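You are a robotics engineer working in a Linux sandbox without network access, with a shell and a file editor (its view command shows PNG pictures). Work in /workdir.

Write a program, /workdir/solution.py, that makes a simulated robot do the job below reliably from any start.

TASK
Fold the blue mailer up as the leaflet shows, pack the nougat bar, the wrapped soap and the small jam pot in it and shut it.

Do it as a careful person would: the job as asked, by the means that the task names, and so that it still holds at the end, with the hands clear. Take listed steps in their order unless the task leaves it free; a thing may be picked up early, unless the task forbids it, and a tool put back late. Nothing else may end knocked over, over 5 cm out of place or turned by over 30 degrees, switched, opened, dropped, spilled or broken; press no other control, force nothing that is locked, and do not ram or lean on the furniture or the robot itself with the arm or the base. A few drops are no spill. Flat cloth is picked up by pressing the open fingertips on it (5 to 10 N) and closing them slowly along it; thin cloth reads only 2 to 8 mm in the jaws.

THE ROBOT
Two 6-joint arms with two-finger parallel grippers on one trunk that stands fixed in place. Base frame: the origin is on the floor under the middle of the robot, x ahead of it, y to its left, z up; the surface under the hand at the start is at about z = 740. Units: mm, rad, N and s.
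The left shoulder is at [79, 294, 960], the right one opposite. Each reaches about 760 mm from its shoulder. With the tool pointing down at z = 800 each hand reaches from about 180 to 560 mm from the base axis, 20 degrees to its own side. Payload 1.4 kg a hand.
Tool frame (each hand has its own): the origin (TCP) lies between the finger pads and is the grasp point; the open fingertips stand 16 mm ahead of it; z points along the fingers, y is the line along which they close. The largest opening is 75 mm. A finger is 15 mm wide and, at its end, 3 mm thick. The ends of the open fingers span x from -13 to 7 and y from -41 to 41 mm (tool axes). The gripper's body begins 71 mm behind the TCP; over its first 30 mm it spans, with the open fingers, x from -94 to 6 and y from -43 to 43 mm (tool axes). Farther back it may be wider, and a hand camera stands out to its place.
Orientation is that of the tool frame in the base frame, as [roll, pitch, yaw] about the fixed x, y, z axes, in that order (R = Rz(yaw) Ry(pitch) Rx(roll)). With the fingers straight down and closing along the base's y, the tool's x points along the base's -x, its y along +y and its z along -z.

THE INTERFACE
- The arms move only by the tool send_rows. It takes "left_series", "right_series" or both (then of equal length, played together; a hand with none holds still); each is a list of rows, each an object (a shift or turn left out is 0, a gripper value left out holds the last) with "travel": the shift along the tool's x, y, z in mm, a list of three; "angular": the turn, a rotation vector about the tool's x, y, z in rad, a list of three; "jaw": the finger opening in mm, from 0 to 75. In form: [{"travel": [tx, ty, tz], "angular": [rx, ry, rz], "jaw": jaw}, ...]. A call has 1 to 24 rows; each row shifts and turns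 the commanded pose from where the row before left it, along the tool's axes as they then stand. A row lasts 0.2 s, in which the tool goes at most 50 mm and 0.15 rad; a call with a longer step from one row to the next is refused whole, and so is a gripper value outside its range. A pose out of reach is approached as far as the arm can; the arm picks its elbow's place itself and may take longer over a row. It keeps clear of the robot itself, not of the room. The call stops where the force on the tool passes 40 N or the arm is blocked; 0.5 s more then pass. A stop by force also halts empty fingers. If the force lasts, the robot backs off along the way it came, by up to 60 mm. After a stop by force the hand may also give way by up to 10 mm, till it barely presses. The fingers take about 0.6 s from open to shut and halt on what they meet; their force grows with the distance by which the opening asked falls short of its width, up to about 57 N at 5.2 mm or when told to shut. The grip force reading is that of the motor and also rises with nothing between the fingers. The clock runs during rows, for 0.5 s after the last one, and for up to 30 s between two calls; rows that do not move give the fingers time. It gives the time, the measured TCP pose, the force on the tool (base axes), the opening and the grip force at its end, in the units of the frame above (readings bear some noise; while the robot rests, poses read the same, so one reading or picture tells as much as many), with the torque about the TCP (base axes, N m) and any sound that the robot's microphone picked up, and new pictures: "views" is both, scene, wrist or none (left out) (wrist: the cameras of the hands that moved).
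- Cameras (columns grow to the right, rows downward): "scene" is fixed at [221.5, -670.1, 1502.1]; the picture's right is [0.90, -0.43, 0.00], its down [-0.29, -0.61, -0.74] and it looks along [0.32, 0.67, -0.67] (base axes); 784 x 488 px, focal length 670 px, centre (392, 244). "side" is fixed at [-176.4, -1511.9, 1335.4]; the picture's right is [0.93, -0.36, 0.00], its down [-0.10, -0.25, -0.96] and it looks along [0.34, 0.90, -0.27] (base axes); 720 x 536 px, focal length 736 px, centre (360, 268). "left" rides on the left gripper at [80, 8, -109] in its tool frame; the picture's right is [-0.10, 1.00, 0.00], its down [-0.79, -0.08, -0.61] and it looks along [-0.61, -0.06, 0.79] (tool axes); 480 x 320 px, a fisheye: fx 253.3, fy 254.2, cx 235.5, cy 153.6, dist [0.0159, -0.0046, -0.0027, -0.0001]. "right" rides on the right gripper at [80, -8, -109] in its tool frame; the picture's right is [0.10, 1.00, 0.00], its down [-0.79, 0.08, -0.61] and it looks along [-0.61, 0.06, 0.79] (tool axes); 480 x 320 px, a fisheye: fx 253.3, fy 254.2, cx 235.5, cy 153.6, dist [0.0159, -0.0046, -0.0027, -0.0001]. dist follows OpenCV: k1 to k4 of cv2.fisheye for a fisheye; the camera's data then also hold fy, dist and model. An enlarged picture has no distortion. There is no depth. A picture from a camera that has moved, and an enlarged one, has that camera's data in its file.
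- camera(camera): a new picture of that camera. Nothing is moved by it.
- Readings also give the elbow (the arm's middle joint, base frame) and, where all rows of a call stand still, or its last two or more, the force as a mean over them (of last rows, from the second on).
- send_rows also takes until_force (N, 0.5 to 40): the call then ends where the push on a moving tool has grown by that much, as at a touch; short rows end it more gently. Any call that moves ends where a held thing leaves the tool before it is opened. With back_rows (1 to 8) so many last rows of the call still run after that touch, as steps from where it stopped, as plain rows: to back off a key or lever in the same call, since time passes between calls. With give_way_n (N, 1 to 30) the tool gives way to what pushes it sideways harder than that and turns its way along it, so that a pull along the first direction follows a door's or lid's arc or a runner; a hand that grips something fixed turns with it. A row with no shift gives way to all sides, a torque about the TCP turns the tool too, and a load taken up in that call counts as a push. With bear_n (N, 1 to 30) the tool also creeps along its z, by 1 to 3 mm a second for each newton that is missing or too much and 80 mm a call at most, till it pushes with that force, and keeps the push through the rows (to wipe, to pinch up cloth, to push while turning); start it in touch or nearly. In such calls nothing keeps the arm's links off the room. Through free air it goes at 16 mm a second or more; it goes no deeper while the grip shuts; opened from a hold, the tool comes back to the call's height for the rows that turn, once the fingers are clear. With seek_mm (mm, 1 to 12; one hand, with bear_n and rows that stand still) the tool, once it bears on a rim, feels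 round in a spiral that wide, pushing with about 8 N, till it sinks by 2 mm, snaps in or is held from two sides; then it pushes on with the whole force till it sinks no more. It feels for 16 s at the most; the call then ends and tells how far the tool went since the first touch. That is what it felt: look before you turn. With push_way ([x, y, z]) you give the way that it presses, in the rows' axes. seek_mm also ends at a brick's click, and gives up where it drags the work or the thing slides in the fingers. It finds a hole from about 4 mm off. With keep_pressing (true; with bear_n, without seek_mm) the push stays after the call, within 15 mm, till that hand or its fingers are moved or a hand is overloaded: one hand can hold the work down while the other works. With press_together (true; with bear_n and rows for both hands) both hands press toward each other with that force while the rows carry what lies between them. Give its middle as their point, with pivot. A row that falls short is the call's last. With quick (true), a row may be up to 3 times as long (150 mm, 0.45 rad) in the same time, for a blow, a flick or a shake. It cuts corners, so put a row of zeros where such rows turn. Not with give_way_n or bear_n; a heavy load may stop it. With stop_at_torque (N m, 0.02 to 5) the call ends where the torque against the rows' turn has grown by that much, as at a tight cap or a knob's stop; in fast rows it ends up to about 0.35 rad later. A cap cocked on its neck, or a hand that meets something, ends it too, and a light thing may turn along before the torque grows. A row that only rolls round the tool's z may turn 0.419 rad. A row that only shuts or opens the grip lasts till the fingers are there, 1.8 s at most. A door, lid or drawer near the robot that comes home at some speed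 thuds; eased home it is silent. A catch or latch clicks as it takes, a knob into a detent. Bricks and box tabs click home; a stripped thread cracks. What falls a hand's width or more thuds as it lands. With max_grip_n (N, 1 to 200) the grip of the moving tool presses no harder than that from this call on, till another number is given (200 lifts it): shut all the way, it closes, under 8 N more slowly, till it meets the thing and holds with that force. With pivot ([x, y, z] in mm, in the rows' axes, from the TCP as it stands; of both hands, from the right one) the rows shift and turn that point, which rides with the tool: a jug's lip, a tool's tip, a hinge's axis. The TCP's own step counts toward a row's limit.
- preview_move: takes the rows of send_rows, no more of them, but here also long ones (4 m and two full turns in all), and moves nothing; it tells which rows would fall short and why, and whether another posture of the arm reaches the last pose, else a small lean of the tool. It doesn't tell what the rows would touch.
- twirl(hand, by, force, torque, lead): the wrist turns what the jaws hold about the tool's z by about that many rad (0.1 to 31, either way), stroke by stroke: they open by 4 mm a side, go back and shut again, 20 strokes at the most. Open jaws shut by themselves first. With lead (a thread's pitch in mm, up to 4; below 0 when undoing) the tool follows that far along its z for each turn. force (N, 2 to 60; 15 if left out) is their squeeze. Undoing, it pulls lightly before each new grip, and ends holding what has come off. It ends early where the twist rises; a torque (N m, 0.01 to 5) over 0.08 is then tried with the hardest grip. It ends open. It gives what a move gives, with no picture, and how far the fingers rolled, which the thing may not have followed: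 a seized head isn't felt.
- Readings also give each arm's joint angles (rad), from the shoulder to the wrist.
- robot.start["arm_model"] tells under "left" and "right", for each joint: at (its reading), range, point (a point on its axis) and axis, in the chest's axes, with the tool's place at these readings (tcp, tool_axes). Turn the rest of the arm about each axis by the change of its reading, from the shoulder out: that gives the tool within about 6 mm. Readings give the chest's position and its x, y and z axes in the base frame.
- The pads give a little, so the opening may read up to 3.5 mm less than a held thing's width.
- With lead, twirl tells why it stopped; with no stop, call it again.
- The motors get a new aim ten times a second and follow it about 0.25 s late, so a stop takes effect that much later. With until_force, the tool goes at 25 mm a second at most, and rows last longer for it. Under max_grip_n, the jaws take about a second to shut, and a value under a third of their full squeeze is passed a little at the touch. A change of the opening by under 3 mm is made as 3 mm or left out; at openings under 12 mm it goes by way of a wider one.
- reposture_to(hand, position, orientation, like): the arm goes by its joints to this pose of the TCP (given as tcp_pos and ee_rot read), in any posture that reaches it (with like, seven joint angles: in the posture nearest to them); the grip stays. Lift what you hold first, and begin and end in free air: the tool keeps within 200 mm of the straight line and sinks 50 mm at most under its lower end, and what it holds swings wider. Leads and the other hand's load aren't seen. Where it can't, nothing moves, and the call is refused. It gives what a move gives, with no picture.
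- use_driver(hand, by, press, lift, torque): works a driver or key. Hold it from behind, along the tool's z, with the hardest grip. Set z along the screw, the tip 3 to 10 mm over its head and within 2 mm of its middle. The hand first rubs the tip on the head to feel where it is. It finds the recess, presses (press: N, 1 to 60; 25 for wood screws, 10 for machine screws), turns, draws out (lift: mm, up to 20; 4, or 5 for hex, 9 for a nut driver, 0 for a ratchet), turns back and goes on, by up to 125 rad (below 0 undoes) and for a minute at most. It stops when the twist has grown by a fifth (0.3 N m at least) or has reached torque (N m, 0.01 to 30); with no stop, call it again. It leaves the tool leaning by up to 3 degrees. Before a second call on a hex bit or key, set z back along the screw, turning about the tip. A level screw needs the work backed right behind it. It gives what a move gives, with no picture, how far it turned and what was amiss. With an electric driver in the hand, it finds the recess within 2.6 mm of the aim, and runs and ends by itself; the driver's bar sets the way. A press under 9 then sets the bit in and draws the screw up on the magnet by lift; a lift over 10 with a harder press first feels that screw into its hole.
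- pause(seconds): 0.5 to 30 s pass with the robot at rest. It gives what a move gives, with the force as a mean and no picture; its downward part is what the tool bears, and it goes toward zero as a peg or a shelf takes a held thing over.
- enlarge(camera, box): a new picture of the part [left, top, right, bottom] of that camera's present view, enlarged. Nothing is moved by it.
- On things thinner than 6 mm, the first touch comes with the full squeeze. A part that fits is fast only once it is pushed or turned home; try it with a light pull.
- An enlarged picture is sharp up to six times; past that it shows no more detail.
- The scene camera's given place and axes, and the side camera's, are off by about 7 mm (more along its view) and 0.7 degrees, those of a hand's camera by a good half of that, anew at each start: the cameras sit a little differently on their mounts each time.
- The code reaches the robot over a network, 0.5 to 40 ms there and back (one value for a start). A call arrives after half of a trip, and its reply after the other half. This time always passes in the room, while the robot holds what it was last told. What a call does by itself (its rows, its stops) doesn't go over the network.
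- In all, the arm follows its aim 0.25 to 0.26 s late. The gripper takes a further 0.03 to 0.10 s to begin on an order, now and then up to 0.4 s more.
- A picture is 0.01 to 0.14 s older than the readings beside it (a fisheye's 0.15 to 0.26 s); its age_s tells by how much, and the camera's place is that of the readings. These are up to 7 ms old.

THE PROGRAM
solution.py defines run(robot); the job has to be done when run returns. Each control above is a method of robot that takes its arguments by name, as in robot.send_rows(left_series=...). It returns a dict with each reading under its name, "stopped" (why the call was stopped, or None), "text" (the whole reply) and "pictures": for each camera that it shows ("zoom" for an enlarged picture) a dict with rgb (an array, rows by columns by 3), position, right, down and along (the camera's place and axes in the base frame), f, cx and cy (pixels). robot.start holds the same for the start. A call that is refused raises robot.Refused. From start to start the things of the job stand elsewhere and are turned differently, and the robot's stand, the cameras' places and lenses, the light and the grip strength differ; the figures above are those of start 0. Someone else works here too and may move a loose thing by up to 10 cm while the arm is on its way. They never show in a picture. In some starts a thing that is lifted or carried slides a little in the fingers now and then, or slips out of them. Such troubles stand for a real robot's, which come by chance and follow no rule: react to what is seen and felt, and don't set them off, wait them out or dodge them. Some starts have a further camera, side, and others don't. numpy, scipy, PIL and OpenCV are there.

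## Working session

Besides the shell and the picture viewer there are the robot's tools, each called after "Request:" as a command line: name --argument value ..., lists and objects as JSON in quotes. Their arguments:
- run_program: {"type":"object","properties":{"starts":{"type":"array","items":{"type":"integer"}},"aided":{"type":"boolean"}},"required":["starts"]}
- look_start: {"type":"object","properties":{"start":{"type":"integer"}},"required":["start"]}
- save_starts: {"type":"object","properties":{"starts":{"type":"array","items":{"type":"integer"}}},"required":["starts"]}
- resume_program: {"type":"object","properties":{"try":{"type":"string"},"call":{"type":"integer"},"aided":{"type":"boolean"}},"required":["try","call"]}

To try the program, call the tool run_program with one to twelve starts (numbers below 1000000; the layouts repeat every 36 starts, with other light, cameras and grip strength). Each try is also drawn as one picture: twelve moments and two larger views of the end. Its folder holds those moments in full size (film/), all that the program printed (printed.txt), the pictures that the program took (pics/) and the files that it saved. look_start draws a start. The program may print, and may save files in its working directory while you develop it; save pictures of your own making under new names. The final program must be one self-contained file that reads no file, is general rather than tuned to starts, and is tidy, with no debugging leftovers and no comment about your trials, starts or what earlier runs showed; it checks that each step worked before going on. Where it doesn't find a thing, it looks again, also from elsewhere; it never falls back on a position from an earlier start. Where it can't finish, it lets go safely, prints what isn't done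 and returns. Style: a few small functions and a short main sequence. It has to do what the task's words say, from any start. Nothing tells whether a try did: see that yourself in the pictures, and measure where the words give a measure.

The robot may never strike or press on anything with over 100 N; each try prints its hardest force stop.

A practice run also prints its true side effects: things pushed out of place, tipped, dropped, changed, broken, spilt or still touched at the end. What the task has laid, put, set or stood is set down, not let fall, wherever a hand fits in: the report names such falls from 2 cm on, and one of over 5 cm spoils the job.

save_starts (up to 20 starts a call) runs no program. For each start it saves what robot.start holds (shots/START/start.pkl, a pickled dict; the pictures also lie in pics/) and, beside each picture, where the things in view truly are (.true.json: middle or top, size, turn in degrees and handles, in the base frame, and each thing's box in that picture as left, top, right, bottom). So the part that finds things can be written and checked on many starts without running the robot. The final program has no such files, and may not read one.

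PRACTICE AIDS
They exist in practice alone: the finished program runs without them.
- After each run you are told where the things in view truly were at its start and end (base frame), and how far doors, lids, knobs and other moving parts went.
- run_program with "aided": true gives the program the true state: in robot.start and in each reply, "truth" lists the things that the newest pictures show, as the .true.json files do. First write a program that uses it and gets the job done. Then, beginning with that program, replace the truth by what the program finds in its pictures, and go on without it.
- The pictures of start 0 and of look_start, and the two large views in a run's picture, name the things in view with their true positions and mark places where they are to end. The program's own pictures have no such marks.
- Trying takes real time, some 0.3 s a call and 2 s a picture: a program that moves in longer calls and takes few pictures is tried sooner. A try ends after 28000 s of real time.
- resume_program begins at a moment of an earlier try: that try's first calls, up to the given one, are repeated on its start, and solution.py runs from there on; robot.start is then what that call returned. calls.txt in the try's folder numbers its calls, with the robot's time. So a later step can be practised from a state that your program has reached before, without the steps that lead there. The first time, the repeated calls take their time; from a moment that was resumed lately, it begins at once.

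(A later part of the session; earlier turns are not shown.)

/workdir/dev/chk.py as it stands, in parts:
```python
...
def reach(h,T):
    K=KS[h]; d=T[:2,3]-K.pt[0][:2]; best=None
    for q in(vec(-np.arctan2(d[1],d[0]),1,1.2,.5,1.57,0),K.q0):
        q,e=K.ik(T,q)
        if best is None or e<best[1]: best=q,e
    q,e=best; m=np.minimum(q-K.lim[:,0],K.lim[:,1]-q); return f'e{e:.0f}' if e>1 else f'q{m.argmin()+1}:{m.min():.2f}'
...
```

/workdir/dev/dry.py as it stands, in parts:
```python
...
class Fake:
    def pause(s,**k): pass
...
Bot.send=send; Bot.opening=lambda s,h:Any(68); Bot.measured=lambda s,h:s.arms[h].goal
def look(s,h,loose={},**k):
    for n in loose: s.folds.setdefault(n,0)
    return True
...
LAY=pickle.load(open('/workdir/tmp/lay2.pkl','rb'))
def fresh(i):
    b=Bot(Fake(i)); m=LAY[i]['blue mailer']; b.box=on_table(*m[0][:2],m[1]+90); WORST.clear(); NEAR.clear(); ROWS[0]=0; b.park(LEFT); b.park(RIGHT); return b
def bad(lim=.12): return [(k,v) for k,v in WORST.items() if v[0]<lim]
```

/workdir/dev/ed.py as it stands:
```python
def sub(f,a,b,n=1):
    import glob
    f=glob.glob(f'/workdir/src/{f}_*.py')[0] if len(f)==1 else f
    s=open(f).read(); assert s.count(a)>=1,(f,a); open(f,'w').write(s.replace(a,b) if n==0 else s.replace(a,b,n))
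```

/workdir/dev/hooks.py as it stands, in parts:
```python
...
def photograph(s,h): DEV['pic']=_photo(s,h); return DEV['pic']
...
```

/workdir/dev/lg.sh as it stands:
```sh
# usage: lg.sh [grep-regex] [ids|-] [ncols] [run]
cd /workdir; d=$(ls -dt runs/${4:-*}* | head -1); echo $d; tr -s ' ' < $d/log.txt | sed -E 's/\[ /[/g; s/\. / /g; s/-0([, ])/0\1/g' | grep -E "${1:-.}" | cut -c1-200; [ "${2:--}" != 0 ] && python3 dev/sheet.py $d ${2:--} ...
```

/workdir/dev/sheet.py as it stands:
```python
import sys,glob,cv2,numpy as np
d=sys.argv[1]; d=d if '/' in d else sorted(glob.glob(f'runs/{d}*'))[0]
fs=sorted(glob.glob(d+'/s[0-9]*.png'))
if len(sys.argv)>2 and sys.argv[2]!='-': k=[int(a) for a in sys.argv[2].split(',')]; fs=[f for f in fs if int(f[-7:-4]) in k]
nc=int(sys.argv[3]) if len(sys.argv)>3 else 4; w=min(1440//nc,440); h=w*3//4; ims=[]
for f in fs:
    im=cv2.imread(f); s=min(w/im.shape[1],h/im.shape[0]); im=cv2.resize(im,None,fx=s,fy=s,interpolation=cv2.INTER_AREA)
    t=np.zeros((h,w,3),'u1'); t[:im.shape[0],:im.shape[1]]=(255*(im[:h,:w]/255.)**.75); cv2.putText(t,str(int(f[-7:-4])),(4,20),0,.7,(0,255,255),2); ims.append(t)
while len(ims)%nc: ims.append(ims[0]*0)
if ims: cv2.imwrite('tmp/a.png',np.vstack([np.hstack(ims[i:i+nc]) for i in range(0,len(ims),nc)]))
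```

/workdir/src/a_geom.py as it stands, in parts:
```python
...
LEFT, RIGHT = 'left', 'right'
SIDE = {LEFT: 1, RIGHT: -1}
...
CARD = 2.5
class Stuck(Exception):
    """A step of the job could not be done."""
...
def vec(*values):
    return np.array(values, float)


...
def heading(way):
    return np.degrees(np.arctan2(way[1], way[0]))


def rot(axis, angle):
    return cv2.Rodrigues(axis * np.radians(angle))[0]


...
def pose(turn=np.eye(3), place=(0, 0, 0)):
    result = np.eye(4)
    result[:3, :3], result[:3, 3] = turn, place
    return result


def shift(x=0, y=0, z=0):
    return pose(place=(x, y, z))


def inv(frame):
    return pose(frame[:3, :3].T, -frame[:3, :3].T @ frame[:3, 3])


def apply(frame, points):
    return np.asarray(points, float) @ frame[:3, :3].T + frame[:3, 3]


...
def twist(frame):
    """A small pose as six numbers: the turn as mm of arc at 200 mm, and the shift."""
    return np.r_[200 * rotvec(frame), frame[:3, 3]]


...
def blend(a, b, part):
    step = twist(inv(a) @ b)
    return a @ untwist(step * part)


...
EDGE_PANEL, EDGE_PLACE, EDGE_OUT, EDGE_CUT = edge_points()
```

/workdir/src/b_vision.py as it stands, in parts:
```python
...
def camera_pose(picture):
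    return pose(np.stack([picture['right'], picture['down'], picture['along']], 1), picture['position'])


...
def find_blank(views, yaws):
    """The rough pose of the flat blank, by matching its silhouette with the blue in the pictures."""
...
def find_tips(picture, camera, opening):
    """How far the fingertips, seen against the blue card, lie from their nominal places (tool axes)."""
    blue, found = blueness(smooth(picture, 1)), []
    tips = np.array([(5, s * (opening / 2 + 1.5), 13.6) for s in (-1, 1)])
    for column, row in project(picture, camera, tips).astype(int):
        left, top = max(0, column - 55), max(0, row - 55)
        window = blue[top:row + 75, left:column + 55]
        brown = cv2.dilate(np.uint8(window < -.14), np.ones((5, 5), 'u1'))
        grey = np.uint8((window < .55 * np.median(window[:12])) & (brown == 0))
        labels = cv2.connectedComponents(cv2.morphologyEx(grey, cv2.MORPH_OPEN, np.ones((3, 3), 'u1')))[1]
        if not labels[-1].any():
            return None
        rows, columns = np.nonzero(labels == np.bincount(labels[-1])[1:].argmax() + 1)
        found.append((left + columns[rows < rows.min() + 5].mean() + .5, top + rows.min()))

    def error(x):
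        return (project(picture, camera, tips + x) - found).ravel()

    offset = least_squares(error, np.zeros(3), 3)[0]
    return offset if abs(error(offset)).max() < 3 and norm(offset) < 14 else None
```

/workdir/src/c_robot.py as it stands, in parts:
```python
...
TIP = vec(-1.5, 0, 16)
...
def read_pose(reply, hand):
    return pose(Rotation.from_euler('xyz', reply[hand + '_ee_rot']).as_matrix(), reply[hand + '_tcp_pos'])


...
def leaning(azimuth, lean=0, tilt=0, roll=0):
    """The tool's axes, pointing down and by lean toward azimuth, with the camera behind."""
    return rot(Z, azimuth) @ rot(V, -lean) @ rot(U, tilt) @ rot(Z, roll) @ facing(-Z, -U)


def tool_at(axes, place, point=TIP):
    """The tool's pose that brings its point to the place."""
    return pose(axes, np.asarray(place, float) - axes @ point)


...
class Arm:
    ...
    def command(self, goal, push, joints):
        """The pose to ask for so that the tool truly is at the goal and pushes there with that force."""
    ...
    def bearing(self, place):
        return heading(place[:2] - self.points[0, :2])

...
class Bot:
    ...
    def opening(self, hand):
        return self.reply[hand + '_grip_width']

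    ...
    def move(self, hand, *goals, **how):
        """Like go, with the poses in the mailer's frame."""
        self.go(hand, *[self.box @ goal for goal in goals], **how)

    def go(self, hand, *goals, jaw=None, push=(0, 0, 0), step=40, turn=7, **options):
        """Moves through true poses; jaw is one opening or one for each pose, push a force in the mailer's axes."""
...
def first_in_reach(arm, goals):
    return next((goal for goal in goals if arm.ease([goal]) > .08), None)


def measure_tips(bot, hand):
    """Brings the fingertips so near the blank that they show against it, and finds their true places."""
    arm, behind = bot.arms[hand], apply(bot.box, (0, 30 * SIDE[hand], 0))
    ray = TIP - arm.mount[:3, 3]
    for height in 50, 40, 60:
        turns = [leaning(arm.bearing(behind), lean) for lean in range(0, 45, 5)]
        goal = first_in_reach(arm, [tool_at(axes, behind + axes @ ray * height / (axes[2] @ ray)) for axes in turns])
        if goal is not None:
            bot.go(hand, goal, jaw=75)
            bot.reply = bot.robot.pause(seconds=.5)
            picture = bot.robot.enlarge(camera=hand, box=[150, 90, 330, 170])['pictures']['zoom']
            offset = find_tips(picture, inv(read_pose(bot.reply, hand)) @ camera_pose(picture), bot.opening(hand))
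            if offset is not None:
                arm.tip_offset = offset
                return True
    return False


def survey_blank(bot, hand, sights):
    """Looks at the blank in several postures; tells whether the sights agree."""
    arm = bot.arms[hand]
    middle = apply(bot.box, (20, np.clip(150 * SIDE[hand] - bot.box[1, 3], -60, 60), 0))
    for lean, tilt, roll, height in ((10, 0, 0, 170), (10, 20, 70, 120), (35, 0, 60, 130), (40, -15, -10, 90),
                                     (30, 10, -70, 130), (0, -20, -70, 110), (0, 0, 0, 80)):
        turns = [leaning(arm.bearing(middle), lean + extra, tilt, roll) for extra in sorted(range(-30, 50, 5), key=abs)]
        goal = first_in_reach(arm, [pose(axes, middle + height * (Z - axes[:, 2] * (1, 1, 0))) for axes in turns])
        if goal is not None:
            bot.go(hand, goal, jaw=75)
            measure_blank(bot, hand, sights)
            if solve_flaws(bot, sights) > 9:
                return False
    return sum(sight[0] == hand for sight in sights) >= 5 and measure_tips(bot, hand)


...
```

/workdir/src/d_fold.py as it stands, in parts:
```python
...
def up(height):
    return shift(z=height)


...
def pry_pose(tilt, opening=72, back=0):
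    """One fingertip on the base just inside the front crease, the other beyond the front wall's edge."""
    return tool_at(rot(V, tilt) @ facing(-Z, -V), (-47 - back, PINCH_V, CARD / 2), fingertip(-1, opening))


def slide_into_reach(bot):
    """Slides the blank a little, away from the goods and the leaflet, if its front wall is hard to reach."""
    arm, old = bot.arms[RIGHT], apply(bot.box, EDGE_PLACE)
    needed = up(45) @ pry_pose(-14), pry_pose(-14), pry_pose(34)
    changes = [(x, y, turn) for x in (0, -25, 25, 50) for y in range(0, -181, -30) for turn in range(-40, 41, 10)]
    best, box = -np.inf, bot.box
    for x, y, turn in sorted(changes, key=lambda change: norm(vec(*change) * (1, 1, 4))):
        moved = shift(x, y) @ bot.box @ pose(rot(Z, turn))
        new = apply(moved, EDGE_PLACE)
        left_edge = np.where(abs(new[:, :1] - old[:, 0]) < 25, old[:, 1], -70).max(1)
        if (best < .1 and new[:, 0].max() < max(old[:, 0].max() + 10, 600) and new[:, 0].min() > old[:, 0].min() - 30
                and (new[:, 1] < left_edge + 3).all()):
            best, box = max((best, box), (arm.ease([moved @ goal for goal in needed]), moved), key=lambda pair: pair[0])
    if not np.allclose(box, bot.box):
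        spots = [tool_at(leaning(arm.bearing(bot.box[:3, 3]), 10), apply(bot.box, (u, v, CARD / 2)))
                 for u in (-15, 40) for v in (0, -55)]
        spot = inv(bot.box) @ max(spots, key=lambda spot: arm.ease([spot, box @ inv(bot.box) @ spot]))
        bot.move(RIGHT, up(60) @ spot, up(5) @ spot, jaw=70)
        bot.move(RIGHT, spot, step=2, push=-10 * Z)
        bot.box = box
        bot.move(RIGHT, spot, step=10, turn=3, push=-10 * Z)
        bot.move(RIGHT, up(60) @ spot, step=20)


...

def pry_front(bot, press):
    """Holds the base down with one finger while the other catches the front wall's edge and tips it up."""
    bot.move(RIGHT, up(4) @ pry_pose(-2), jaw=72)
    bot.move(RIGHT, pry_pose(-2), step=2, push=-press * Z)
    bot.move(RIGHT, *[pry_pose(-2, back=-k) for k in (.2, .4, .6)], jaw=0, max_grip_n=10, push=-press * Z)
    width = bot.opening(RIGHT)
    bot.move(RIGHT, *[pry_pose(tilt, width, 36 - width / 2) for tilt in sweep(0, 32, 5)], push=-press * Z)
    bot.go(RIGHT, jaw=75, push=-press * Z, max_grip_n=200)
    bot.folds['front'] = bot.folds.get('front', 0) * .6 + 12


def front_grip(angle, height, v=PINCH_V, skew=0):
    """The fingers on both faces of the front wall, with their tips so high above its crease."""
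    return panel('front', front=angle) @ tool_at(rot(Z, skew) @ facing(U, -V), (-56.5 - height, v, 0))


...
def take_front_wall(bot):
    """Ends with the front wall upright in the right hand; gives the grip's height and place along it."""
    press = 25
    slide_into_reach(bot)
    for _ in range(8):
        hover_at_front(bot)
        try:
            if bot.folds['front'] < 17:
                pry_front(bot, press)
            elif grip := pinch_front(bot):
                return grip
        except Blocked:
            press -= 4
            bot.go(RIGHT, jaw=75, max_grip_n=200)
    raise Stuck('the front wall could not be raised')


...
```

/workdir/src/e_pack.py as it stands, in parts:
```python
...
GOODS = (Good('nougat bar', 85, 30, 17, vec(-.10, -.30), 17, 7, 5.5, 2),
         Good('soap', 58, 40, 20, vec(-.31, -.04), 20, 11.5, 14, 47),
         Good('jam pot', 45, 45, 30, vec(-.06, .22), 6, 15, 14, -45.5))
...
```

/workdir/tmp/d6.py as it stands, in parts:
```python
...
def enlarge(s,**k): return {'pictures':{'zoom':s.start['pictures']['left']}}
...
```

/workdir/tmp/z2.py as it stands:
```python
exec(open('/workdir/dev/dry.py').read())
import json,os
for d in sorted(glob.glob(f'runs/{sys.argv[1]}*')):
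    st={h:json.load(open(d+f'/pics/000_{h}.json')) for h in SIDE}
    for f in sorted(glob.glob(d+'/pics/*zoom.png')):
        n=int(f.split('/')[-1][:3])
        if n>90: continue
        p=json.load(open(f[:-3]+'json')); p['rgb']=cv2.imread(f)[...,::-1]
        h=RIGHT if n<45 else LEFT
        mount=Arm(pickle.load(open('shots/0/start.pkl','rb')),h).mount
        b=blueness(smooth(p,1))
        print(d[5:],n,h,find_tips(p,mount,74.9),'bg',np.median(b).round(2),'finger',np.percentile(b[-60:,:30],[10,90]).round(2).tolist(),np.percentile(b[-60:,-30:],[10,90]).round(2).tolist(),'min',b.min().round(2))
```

```bash
cd /workdir; cat > tmp/e.py <<'E'
exec(open('dev/ed.py').read())
sub('b',"""        brown = cv2.dilate(np.uint8(window < -.14), np.ones((5, 5), 'u1'))
        grey = np.uint8((window < .55 * np.median(window[:12])) & (brown == 0))
""","""        dull = window < .55 * np.median(window[:12])
        if not dull.any():
            return None
        brown = cv2.dilate(np.uint8(window < np.median(window[dull]) - .13), np.ones((5, 5), 'u1'))
        grey = np.uint8(dull & (brown == 0))
""")
s=open('src/c_robot.py').read()
a=s.index('def measure_tips'); b=s.index('def survey_blank')
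s=s[:a]+'''def measure_tips(bot, hand):
    """Brings the fingertips so near the blank that they show against it, and finds their true places."""
    arm, offsets = bot.arms[hand], []
    ray = TIP - arm.mount[:3, 3]
    for u, v, height in (0, 30, 50), (14, 18, 42), (-14, 6, 46):
        behind = apply(bot.box, (u, v * SIDE[hand], 0))
        turns = [leaning(arm.bearing(behind), lean) for lean in range(0, 45, 5)]
        goal = first_in_reach(arm, [tool_at(axes, behind + axes @ ray * height / (axes[2] @ ray)) for axes in turns])
        if goal is not None:
            bot.go(hand, goal, jaw=75)
            bot.reply = bot.robot.pause(seconds=.5)
            picture = bot.robot.enlarge(camera=hand, box=[145, 90, 335, 170])['pictures']['zoom']
            offsets.append(find_tips(picture, inv(read_pose(bot.reply, hand)) @ camera_pose(picture), bot.opening(hand)))
    offsets = [offset for offset in offsets if offset is not None]
    if offsets:
        arm.tip_offset = np.median(offsets, 0)
    return bool(offsets)


'''+s[b:]
open('src/c_robot.py','w').write(s)
E
python3 tmp/e.py; python3 tmp/z2.py 062 | cut -c1-50
cat > tmp/s1.py <<'E'
exec(open('/workdir/dev/dry.py').read())
def why(arm,goals):
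    q=vec(-np.radians(arm.bearing(goals[0][:3,3])),1,1.2,.5,1.57,0); out=[]
    for g in goals:
        _,q,miss=arm.command(g,np.zeros(3),q); m=abs(q[:,None]-arm.limits).min(1); room=min(apply(g,(0,0,-240))[0]-125,(g@arm.mount)[0,3]-170)
        out.append(min((round(m.min()-miss/50,2),f'q{m.argmin()+1}'),(round(room/150,2),'body')))
    return out
for i in range(36):
    b=fresh(i); arm=b.arms[RIGHT]; need=up(45)@pry_pose(-14),pry_pose(-14),pry_pose(34),front_grip(88,42)
    w=why(arm,[b.box@g for g in need])
    if min(w)[0]<.15: print(i,b.box[:2,3].round(0),round(heading(b.box[:,0])),[(float(a),c) for a,c in w])
E
python3 tmp/s1.py
```

```text
062_start0 36 right [-1.4  0.2  5.6] bg 0.23 finge
062_start0 66 left [3.7 1.4 3.9] bg 0.23 finger [0
062_start10 34 right [-1.3 -1.8  3.2] bg 0.22 fing
062_start10 62 left [-1.5  2.1  0.8] bg 0.2 finger
062_start14 34 right [ 3.7  0.3 -2.9] bg 0.24 fing
062_start14 64 left [-3.7  5.9 -0.4] bg 0.24 finge
062_start24 34 right [ 1.9 -0.6  1.8] bg 0.22 fing
062_start24 38 right [ 2.  -0.6  1.8] bg 0.22 fing
062_start24 41 right [ 2.  -0.6  1.7] bg 0.22 fing
062_start24 71 left [ 6.4  0.4 -2. ] bg 0.2 finger
062_start27 34 right [ 3.7 -2.8 -2.1] bg 0.19 fing
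062_start27 64 left [-1.5 -1.7  3.6] bg 0.18 finge
062_start9 30 right [ 5.8  3.4 -0.1] bg 0.18 finge
062_start9 60 left [-4.6 -4.9  6. ] bg 0.19 finger
5 [ 448. -145.] 14 [(0.73, 'q6'), (0.73, 'q3'), (0.03, 'q4'), (0.7, 'q6')]
6 [ 442. -148.] -7 [(0.88, 'q3'), (0.84, 'q3'), (0.11, 'q4'), (0.85, 'q4')]
7 [ 463. -234.] -8 [(0.78, 'q3'), (0.74, 'q3'), (0.09, 'q4'), (0.88, 'q4')]
8 [ 456. -181.] -5 [(0.83, 'q3'), (0.8, 'q3'), (0.08, 'q4'), (0.86, 'q4')]
9 [ 318. -105.] -38 [(-0.0, 'body'), (-0.0, 'body'), (0.55, 'body'), (0.26, 'body')]
10 [ 474. -308.] -27 [(0.87, 'q3'), (0.83, 'q3'), (0.09, 'q4'), (0.85, 'q4')]
19 [ 381. -303.] 19 [(0.03, 'q6'), (0.03, 'q6'), (0.26, 'q6'), (0.13, 'q6')]
20 [ 453. -168.] 16 [(0.61, 'q6'), (0.61, 'q6'), (0.05, 'q4'), (0.59, 'q6')]
21 [ 482. -168.] 31 [(0.22, 'q6'), (0.22, 'q6'), (-0.34, 'q4'), (0.25, 'q6')]
23 [476. -27.] -33 [(0.57, 'q4'), (0.69, 'q4'), (-0.47, 'q3'), (0.45, 'q4')]
24 [ 468. -321.] 19 [(0.01, 'q6'), (0.01, 'q6'), (0.13, 'q4'), (0.08, 'q6')]
25 [378. -53.] 18 [(0.77, 'q3'), (0.73, 'q3'), (0.12, 'q4'), (0.89, 'q4')]
27 [ 424. -146.] 50 [(-0.49, 'q6'), (-0.49, 'q6'), (0.15, 'q6'), (-0.1, 'q6')]
28 [ 446. -189.] 17 [(0.53, 'q6'), (0.53, 'q6'), (0.1, 'q4'), (0.52, 'q6')]
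29 [ 480. -230.] 7 [(0.6, 'q6'), (0.6, 'q6'), (-0.03, 'q4'), (0.59, 'q6')]
31 [ 470. -162.] 25 [(0.39, 'q6'), (0.39, 'q6'), (-0.17, 'q4'), (0.4, 'q6')]
```

```bash
cd /workdir; cat > tmp/e.py <<'E'
exec(open('dev/ed.py').read())
s=open('src/d_fold.py').read()
a=s.index('def slide_into_reach'); b=s.index('def pry_front')
s=s[:a]+'''def handier_place(bot, least_x):
    """A pose near the blank's own where its front wall is easier to reach, away from the goods and the leaflet."""
    def ease(box):
        return bot.arms[RIGHT].ease([box @ pry_pose(tilt) for tilt in (-14, 34)])

    old, best = apply(bot.box, EDGE_PLACE), (ease(bot.box), None)
    changes = [(x, y, turn) for x in range(-60, 41, 20) for y in range(0, -181, -30) for turn in range(0, -41, -10)]
    for x, y, turn in sorted(changes, key=lambda change: norm(vec(*change) * (1, .7, 4))) * (best[0] < .03):
        moved = shift(x, y) @ bot.box @ pose(rot(Z, turn))
        new = apply(moved, EDGE_PLACE)
        left_edge = np.where(abs(new[:, :1] - old[:, 0]) < 25, old[:, 1], -70).max(1)
        if (best[0] < .13 and new[:, 0].max() < max(old[:, 0].max() + 10, 600) and moved[0, 3] > least_x
                and (new[:, 1] < left_edge + 3).all()):
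            best = max(best, (ease(moved), moved), key=lambda pair: pair[0])
    return best[1]


def slide_blank(bot, place):
    """Slides the blank there under both fingertips; pressed on a side flap, it turns with them."""
    arm, change = bot.arms[RIGHT], place @ inv(bot.box)
    spots = [apply(bot.box, (0, v, CARD / 2)) for v in (-190, -125, -40, 30)]
    start = max((tool_at(leaning(arm.bearing(spot), lean), spot) for spot in spots for lean in (5, 20)),
                key=lambda start: min(.15, arm.ease([start, change @ start])))
    way = (inv(place) @ (change @ start - start))[:3, 3]
    bot.go(RIGHT, up(60) @ start, up(5) @ start, jaw=56)
    bot.go(RIGHT, start, step=2, push=-9 * Z)
    bot.box = place
    bot.go(RIGHT, change @ start, step=8, turn=3, push=4.5 * way / norm(way) - 9 * Z)
    bot.go(RIGHT, up(50) @ change @ start, step=12)


def refind_blank(bot):
    """Looks for the blank from high above its last known place."""
    arm, above = bot.arms[RIGHT], bot.box[:3, 3] + 160 * Z
    bot.go(RIGHT, max((tool_at(leaning(arm.bearing(above), lean), above) for lean in (10, 25, 40)),
                      key=lambda goal: min(.15, arm.ease([goal]))), jaw=72)
    found = find_blank([bot.photograph(RIGHT)], heading(bot.box[:, 0]) + np.arange(-48, 49, 3))
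    bot.box = bot.box if found is None else found
    bot.look(RIGHT, {'front': 8})


def hover_at_front(bot, least_x):
    """Comes over the front wall and looks until the blank is found right under the hand and in easy reach."""
    for _ in range(6):
        place, before = handier_place(bot, least_x), bot.box
        if place is not None:
            slide_blank(bot, place)
        else:
            bot.move(RIGHT, up(45) @ pry_pose(-2), jaw=72)
            if bot.look(RIGHT, {'front': 8}) and norm(twist(inv(before) @ bot.box)) < 20:
                return
        refind_blank(bot)
    raise Stuck('the front wall could not be reached')


'''+s[b:]
open('src/d_fold.py','w').write(s)
sub('d',"""    press = 25
    slide_into_reach(bot)
    for _ in range(8):
        hover_at_front(bot)""","""    press, least_x = 25, bot.box[0, 3] - 75
    for _ in range(8):
        hover_at_front(bot, least_x)""")
sub('d',"""    for x, y, turn in sorted(changes, key=lambda change: norm(vec(*change) * (1, .7, 4))) * (best[0] < .03):""","""    if best[0] > .03:
        return None
    for x, y, turn in sorted(changes, key=lambda change: norm(vec(*change) * (1, .7, 4))):""")
E
python3 tmp/e.py; cat > tmp/s2.py <<'E'
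exec(open('/workdir/dev/dry.py').read())
import time
for i in range(36):
    b=fresh(i); b0=b.box; t=time.time(); p=handier_place(b,b.box[0,3]-75)
    if p is None: continue
    def clr(B):
        P=apply(B,EDGE_PLACE)[:,:2]; out=[]
        for g,n in zip(GOODS,('nougat bar','wrapped soap','small jam pot')):
            F=pose(rot(Z,LAY[i][n][1]),(*LAY[i][n][0][:2],0)); Q=abs(apply(inv(F),np.c_[P,0*P[:,0]])[:,:2])-(g.length/2,g.width/2); out.append(norm(np.maximum(Q,0),axis=1).min())
        return round(min(out))
    slide_blank(b,p); g=apply(inv(p)@b.arms[RIGHT].goal,TIP); refind_blank(b)
    print(i,b0[:2,3].round(0),round(heading(b0[:,0])),'->',(p-b0)[:2,3].round(0),round(heading(p[:,0])-heading(b0[:,0])),'ease',round(b.arms[RIGHT].ease([p@pry_pose(t) for t in(-14,34)]),2),'clr',[clr(blend(b0,p,k)) for k in(0,.3,.6,1)],'spot',g.round(0),bad(.1),round(time.time()-t))
E
sed -i 's/^def look(s,h,loose={},\*\*k):/Bot.photograph=lambda s,h:None; find_blank=lambda *a:None\ndef look(s,h,loose={},**k):/' dev/dry.py; python3 tmp/s2.py
```

```text
9 [ 318. -105.] -38 -> [20.  0.] 0 ease 0.13 clr [46, 46, 47, 49] spot [  0. -40.  51.] [] 1
19 [ 381. -303.] 19 -> [0. 0.] -10 ease 0.29 clr [66, 68, 59, 46] spot [  -0. -190.   51.] [] 1
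21 [ 482. -168.] 31 -> [-40. -30.] -10 ease 0.14 clr [30, 40, 45, 51] spot [   0. -190.   51.] [] 1
23 [476. -27.] -33 -> [-20. -30.] 0 ease 0.15 clr [0, 9, 20, 34] spot [  -0. -190.   51.] [] 1
24 [ 468. -321.] 19 -> [-20.   0.] -10 ease 0.17 clr [89, 85, 82, 78] spot [  -0. -190.   51.] [] 1
27 [ 424. -146.] 50 -> [-40. -60.] -20 ease 0.19 clr [5, 29, 54, 89] spot [  -0. -190.   51.] [] 2
29 [ 480. -230.] 7 -> [-40. -60.] 0 ease 0.19 clr [17, 34, 50, 72] spot [   0. -190.   51.] [] 1
31 [ 470. -162.] 25 -> [-20. -60.] 0 ease 0.14 clr [49, 65, 82, 106] spot [   0. -190.   51.] [(('park', 186, 'l'), (np.float64(0.07), 'body'))] 1
```

```bash
cd /workdir; sh dev/lg.sh '' 0 4 062_start14 | sed -n '/lay_down/,$p' | cut -c1-170 | head -90
```

```text
SAVED lay_down at call 94
95 r 152 lay_down to -58,-25,42 e 1,2,0 F 3,1,-1 w 2.8 | fw=85 bw=67 [395,-281,7] y-12 t3
96 r 153 lay_down to -75,-25,35 e 0,1,1 F 1,0,2 w 35.6 | fw=58 bw=67 [396,-281,0] y-12 t0
97 r 154 lay_down to -103,-55,88 e 1,1,0 F 2,2,-1 w 35.6 | fw=58 bw=67 [396,-281,0] y-12 t0
 LOOK 5 r lay_down n=96/119 d [1 0 -1 3 1 0.] box 398,-280,-12.2 f=56.9(58.0) b=66.4(66.9) l=0.9(0.3) | 396,-281,0] y-12 t0
100 r 158 lay_down to -74,-55,28 e 0,0,0 F -1,0,3 w 29.8 | fw=58 bw=67 [396,-281,0] y-12 t0
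101 r 159 lay_down to -69,-55,30 e 1,-1,2 F -2,1,2 w 2.2 | fw=65 bw=67 [398,-282,2] y-12 t2
102 r 160 lay_down to -57,-55,33 e 0,0,-1 F -3,-1,1 w 2.2 | bw=67 [397,-282,1] y-12 t0
103 r 161 lay_down to -57,-55,33 e 3,-1,-1 F 2,0,14 w 2.2 | bw=67 [397,-282,0] y-12 t0
SAVED fold_ears_left at call 103
104 l 166 fold_ears to -78,138,125 e 1,2,1 F -6,5,-1 w 0.0 | bw=67 [397,-282,0] y-12 t0
 LOOK 6 l fold_ears n=200/227 d [-1 -1 1 -1 -3 2.] box 394,-282,-11.8 b=65.7(66.9) l=1.2(?) | 397,-282,0] y-12 t0
107 l 168 fold_ears to -78,97,35 e -2,1,2 F -5,4,2 w 0.0 | bw=67 [397,-282,0] y-12 t0
108 l 171 fold_ears to -29,63,35 e 3,3,-1 F 2,0,1 w 0.0 | lfe=143 bw=67 [398,-282,0] y-12 t0
109 l 173 fold_ears to -44,57,35 e 1,-1,-1 F 8,-2,0 w 0.0 | lfe=164 bw=67 [395,-280,1] y-10 t0
110 l 174 fold_ears to -11,109,105 e 2,3,-2 F 2,-2,-3 w 0.0 | lfe=86 [395,-280,0] y-10 t0
111 l 178 fold_ears to 56,212,103 e -1,2,-2 F 4,-1,0 w 0.0 | bw=67 [395,-280,0] y-10 t0
 LOOK 7 l fold_ears n=120/145 d [1 0 5 2 4 -1.] box 397,-279,-10.5 b=66.6(66.9) l=0.5(?) lfe=87.0(?) | 395,-280,0] y-10 t0
114 l 181 fold_ears to 81,124,15 e 2,4,0 F -9,4,3 w 0.0 | lfe=86 [396,-280,0] y-11 t0
115 l 184 fold_ears to 62,52,24 e -2,1,0 F -6,4,2 w 0.0 | lbe=172 bw=58 lfe=86 [396,-281,0] y-11 t0
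116 l 186 fold_ears to 41,65,99 e 1,2,-1 F 6,-6,-3 w 0.0 | lfe=86 bw=58 [396,-281,0] y-11 t0
SAVED press_ears at call 116
117 l 188 press_ears to 38,73,96 e 2,3,0 F -5,3,3 w 0.0 | lfe=86 bw=58 [396,-281,0] y-11 t0
118 l 189 press_ears to 38,73,63 e -3,2,-3 F -4,2,9 w 0.0 | lbe=94 lfe=86 bw=61 [396,-281,0] y-11 t0
119 l 191 press_ears to 0,73,47 e 1,3,-4 F 4,-1,6 w 0.0 | lfe=81 bw=92 [396,-281,0] y-11 t0
120 l 192 press_ears to 0,73,47 e -2,6,-12 F 1,1,19 w 0.0 | lfe=79 lbe=87 bw=92 [396,-281,0] y-11 t0
121 r 193 press_ears to -59,-55,33 e 0,-1,0 F 1,0,-3 w 40.3 | lfe=79 lbe=86 bw=92 [396,-281,1] y-11 t0
122 r 194 press_ears to -60,-136,118 e 2,0,0 F -3,2,0 w 40.3 | lfe=79 lbe=86 bw=92 [396,-281,1] y-11 t0
SAVED fold_ears_right at call 122
123 r 195 fold_ears to -77,-149,125 e 0,1,1 F 3,-2,0 w 0.0 | lfe=78 lbe=86 bw=92 [396,-281,1] y-11 t0
 LOOK 8 r fold_ears n=151/254 d [-2 0 -2 2 -2 0.] box 398,-281,-11.0 b=90.9(92.4) l=2.1(0.2) | 396,-281,1] y-11 t0
126 r 198 fold_ears to -77,-109,35 e -1,-2,1 F -1,0,3 w 0.0 | lfe=78 lbe=86 bw=92 [396,-281,1] y-11 t0
127 r 200 fold_ears to -29,-69,35 e 4,0,0 F 3,-1,1 w 0.0 | rfe=144 lfe=78 lbe=86 [397,-281,0] y-10 t0
128 r 202 fold_ears to -44,-63,35 e -4,1,-1 F 2,0,0 w 0.0 | rfe=172 lfe=77 lbe=84 [393,-282,1] y-12 t0
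129 r 204 fold_ears to -12,-115,105 e -2,2,0 F 1,0,-3 w 0.0 | lfe=77 lbe=84 bw=92 [393,-282,1] y-12 t0
130 r 208 fold_ears to 48,-212,120 e 0,-1,0 F -5,4,0 w 0.0 | lfe=77 lbe=84 bw=92 [393,-282,1] y-12 t0
 LOOK 9 r fold_ears n=104/116 d [0 0 -4 -2 -1 -0.] box 396,-282,-12.1 b=92.0(92.4) l=0.9(0.2) rfe=87.0(?) | 393,-282,1] y-12 t0
133 r 211 fold_ears to 71,-124,31 e 0,1,-2 F 4,-4,-2 w 0.0 | rbe=4 lfe=77 lbe=84 [393,-282,1] y-12 t0
134 r 214 fold_ears to 50,-52,30 e -3,2,-2 F -2,-1,2 w 0.0 | rbe=170 lfe=77 lbe=85 bw=92 [394,-281,1] y-11 t0
135 r 216 fold_ears to 27,-65,99 e -1,0,-1 F 0,0,-2 w 0.0 | lfe=77 lbe=85 rbe=97 bw=92 [394,-282,1] y-11 t0
SAVED pinch_ears at call 135
137 r 223 pinch_ears to -5,-140,95 e -2,3,0 F -5,-1,1 w 0.0 | lfe=76 lbe=85 rbe=97 [394,-282,1] y-11 t0
138 l 224 pinch_ears to -2,76,54 e -1,4,-6 F 1,-1,-1 w 0.0 | lfe=77 lbe=84 rbe=87 [394,-282,0] y-11 t0
 LOOK 10 r pinch_ears n=119/242 d [0 0 3 1 -2 -0.] box 396,-284,-11.1 f=87.5(87.6) b=87.5(?) l=-0.1(?) rfe=86.8(90.2) rbe=84.8(86.4) | 394,-282,0] y-11 t0
141 r 230 pinch_ears to -23,-90,64 e -1,2,0 F -1,0,3 w 43.7 | lfe=78 lbe=85 rbe=86 fw=87 [394,-282,0] y-11 t0
142 r 231 pinch_ears to 7,-90,14 e -1,0,0 F -3,0,3 w 43.7 | lfe=78 rbe=86 lbe=85 fw=87 [394,-282,0] y-11 t0
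143 r 232 pinch_ears to 7,-90,11 e 2,1,2 F -5,-1,9 w 2.2 | lfe=77 lbe=85 fw=87 [395,-282,0] y-11 t0
144 l 234 pinch_ears to -21,158,129 e 1,0,-1 F 4,-2,-4 w 0.0 | fw=87 bw=86 lfe=77 [395,-282,0] y-11 t0
SAVED raise_side_left at call 144
145 l 237 raise_side to 13,255,191 e 0,2,1 F -3,3,-1 w 0.0 | fw=87 bw=86 lbe=85 [395,-282,0] y-11 t0
146 r 239 raise_side to -47,13,36 e -1,1,-1 F 1,-1,-4 w 2.2 | row=4 fw=87 bw=86 [380,-175,42] y-24 t14
147 l 242 raise_side to 7,116,108 e 0,2,-1 F 4,-3,0 w 0.0 | row=4 lfe=76 [381,-175,42] y-24 t14
148 l 245 raise_side to -8,185,57 e 0,2,-2 F 5,1,-3 w 0.0 | low=4 fw=87 bw=86 [379,-179,40] y-24 t13
149 r 246 raise_side to 7,-90,11 e -1,3,3 F -10,-3,24 w 2.2 | liw=12 rfe=93 rbe=93 lwt=13 low=22 fw=88 lfe=76 bw=86 [382,-171,3] y-24 t1
150 l 248 raise_side to -8,119,80 e 3,6,-2 F 0,2,4 w 69.4 | liw=9 rfe=93 rbe=93 lwt=73 lfe=77 low=23 [383,-171,1] y-24 t0
151 l 249 raise_side to -8,71,58 e 18,9,15 F -3,12,15 w 69.1 | rfe=95 rbe=95 lwt=123 low=24 [386,-187,0] y-28 t0
SAVED lock_side_left at call 151
152 l 251 lock_side to -8,77,17 e 7,-2,5 F -6,2,4 w 36.6 | lfe=103 rfe=94 rbe=94 liw=9 lbe=103 lwt=157 bw=87 [386,-186,0] y-27 t0
153 l 253 lock_side to -8,90,13 e 7,-9,4 F 7,-6,-2 w 10.8 | lfe=104 rfe=92 rbe=92 liw=16 lbe=104 lwt=154 [388,-181,0] y-27 t0
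154 l 254 lock_side to -8,90,15 e 5,-1,2 F -4,1,1 w 2.2 | rfe=92 rbe=92 liw=67 lwt=106 [387,-179,1] y-26 t0
FAIL Stuck('the left wall did not roll over')
END bar[656,179,8]y156t0 soap[426,208,10]y-96t0 pot[552,200,15]y-74t0
 SNAP 11 rfe=92 rbe=92 liw=67 lwt=106 [387,-179,1] y-26 t0
 SNAP 12 rfe=92 rbe=92 liw=67 lwt=106 [387,-179,1] y-26 t0
159 l 256 let_go to -28,90,89 e -1,1,-2 F 3,-1,-1 w 18.0 | lfe=86 liw=32 bw=87 [387,-176,1] y-25 t0
160 r 258 let_go to -18,-90,83 e 2,0,-3 F 1,-1,-4 w 18.3 | lfe=86 liw=32 rbe=86 low=5 lwt=85 fw=58 [387,-176,0] y-25 t0
161 l 259 let_go to -41,117,156 e -2,1,1 F 3,-2,-1 w 18.0 | rbe=86 fw=58 lfe=86 bw=77 liw=32 [387,-176,0] y-25 t0
162 l 262 let_go to -329,481,209 e -2,4,0 F -2,-2,-1 w 18.0 | rbe=86 fw=58 bw=77 lfe=86 [387,-176,0] y-25 t0
163 r 263 let_go to -5,-117,157 e 1,0,-1 F 1,1,-1 w 18.3 | rbe=86 fw=58 bw=77 lfe=86 [387,-176,0] y-25 t0
164 r 264 let_go to 9,-244,209 e 0,-2,1 F -3,1,-1 w 18.3 | rbe=86 bw=77 fw=58 [387,-176,0] y-25 t0
```

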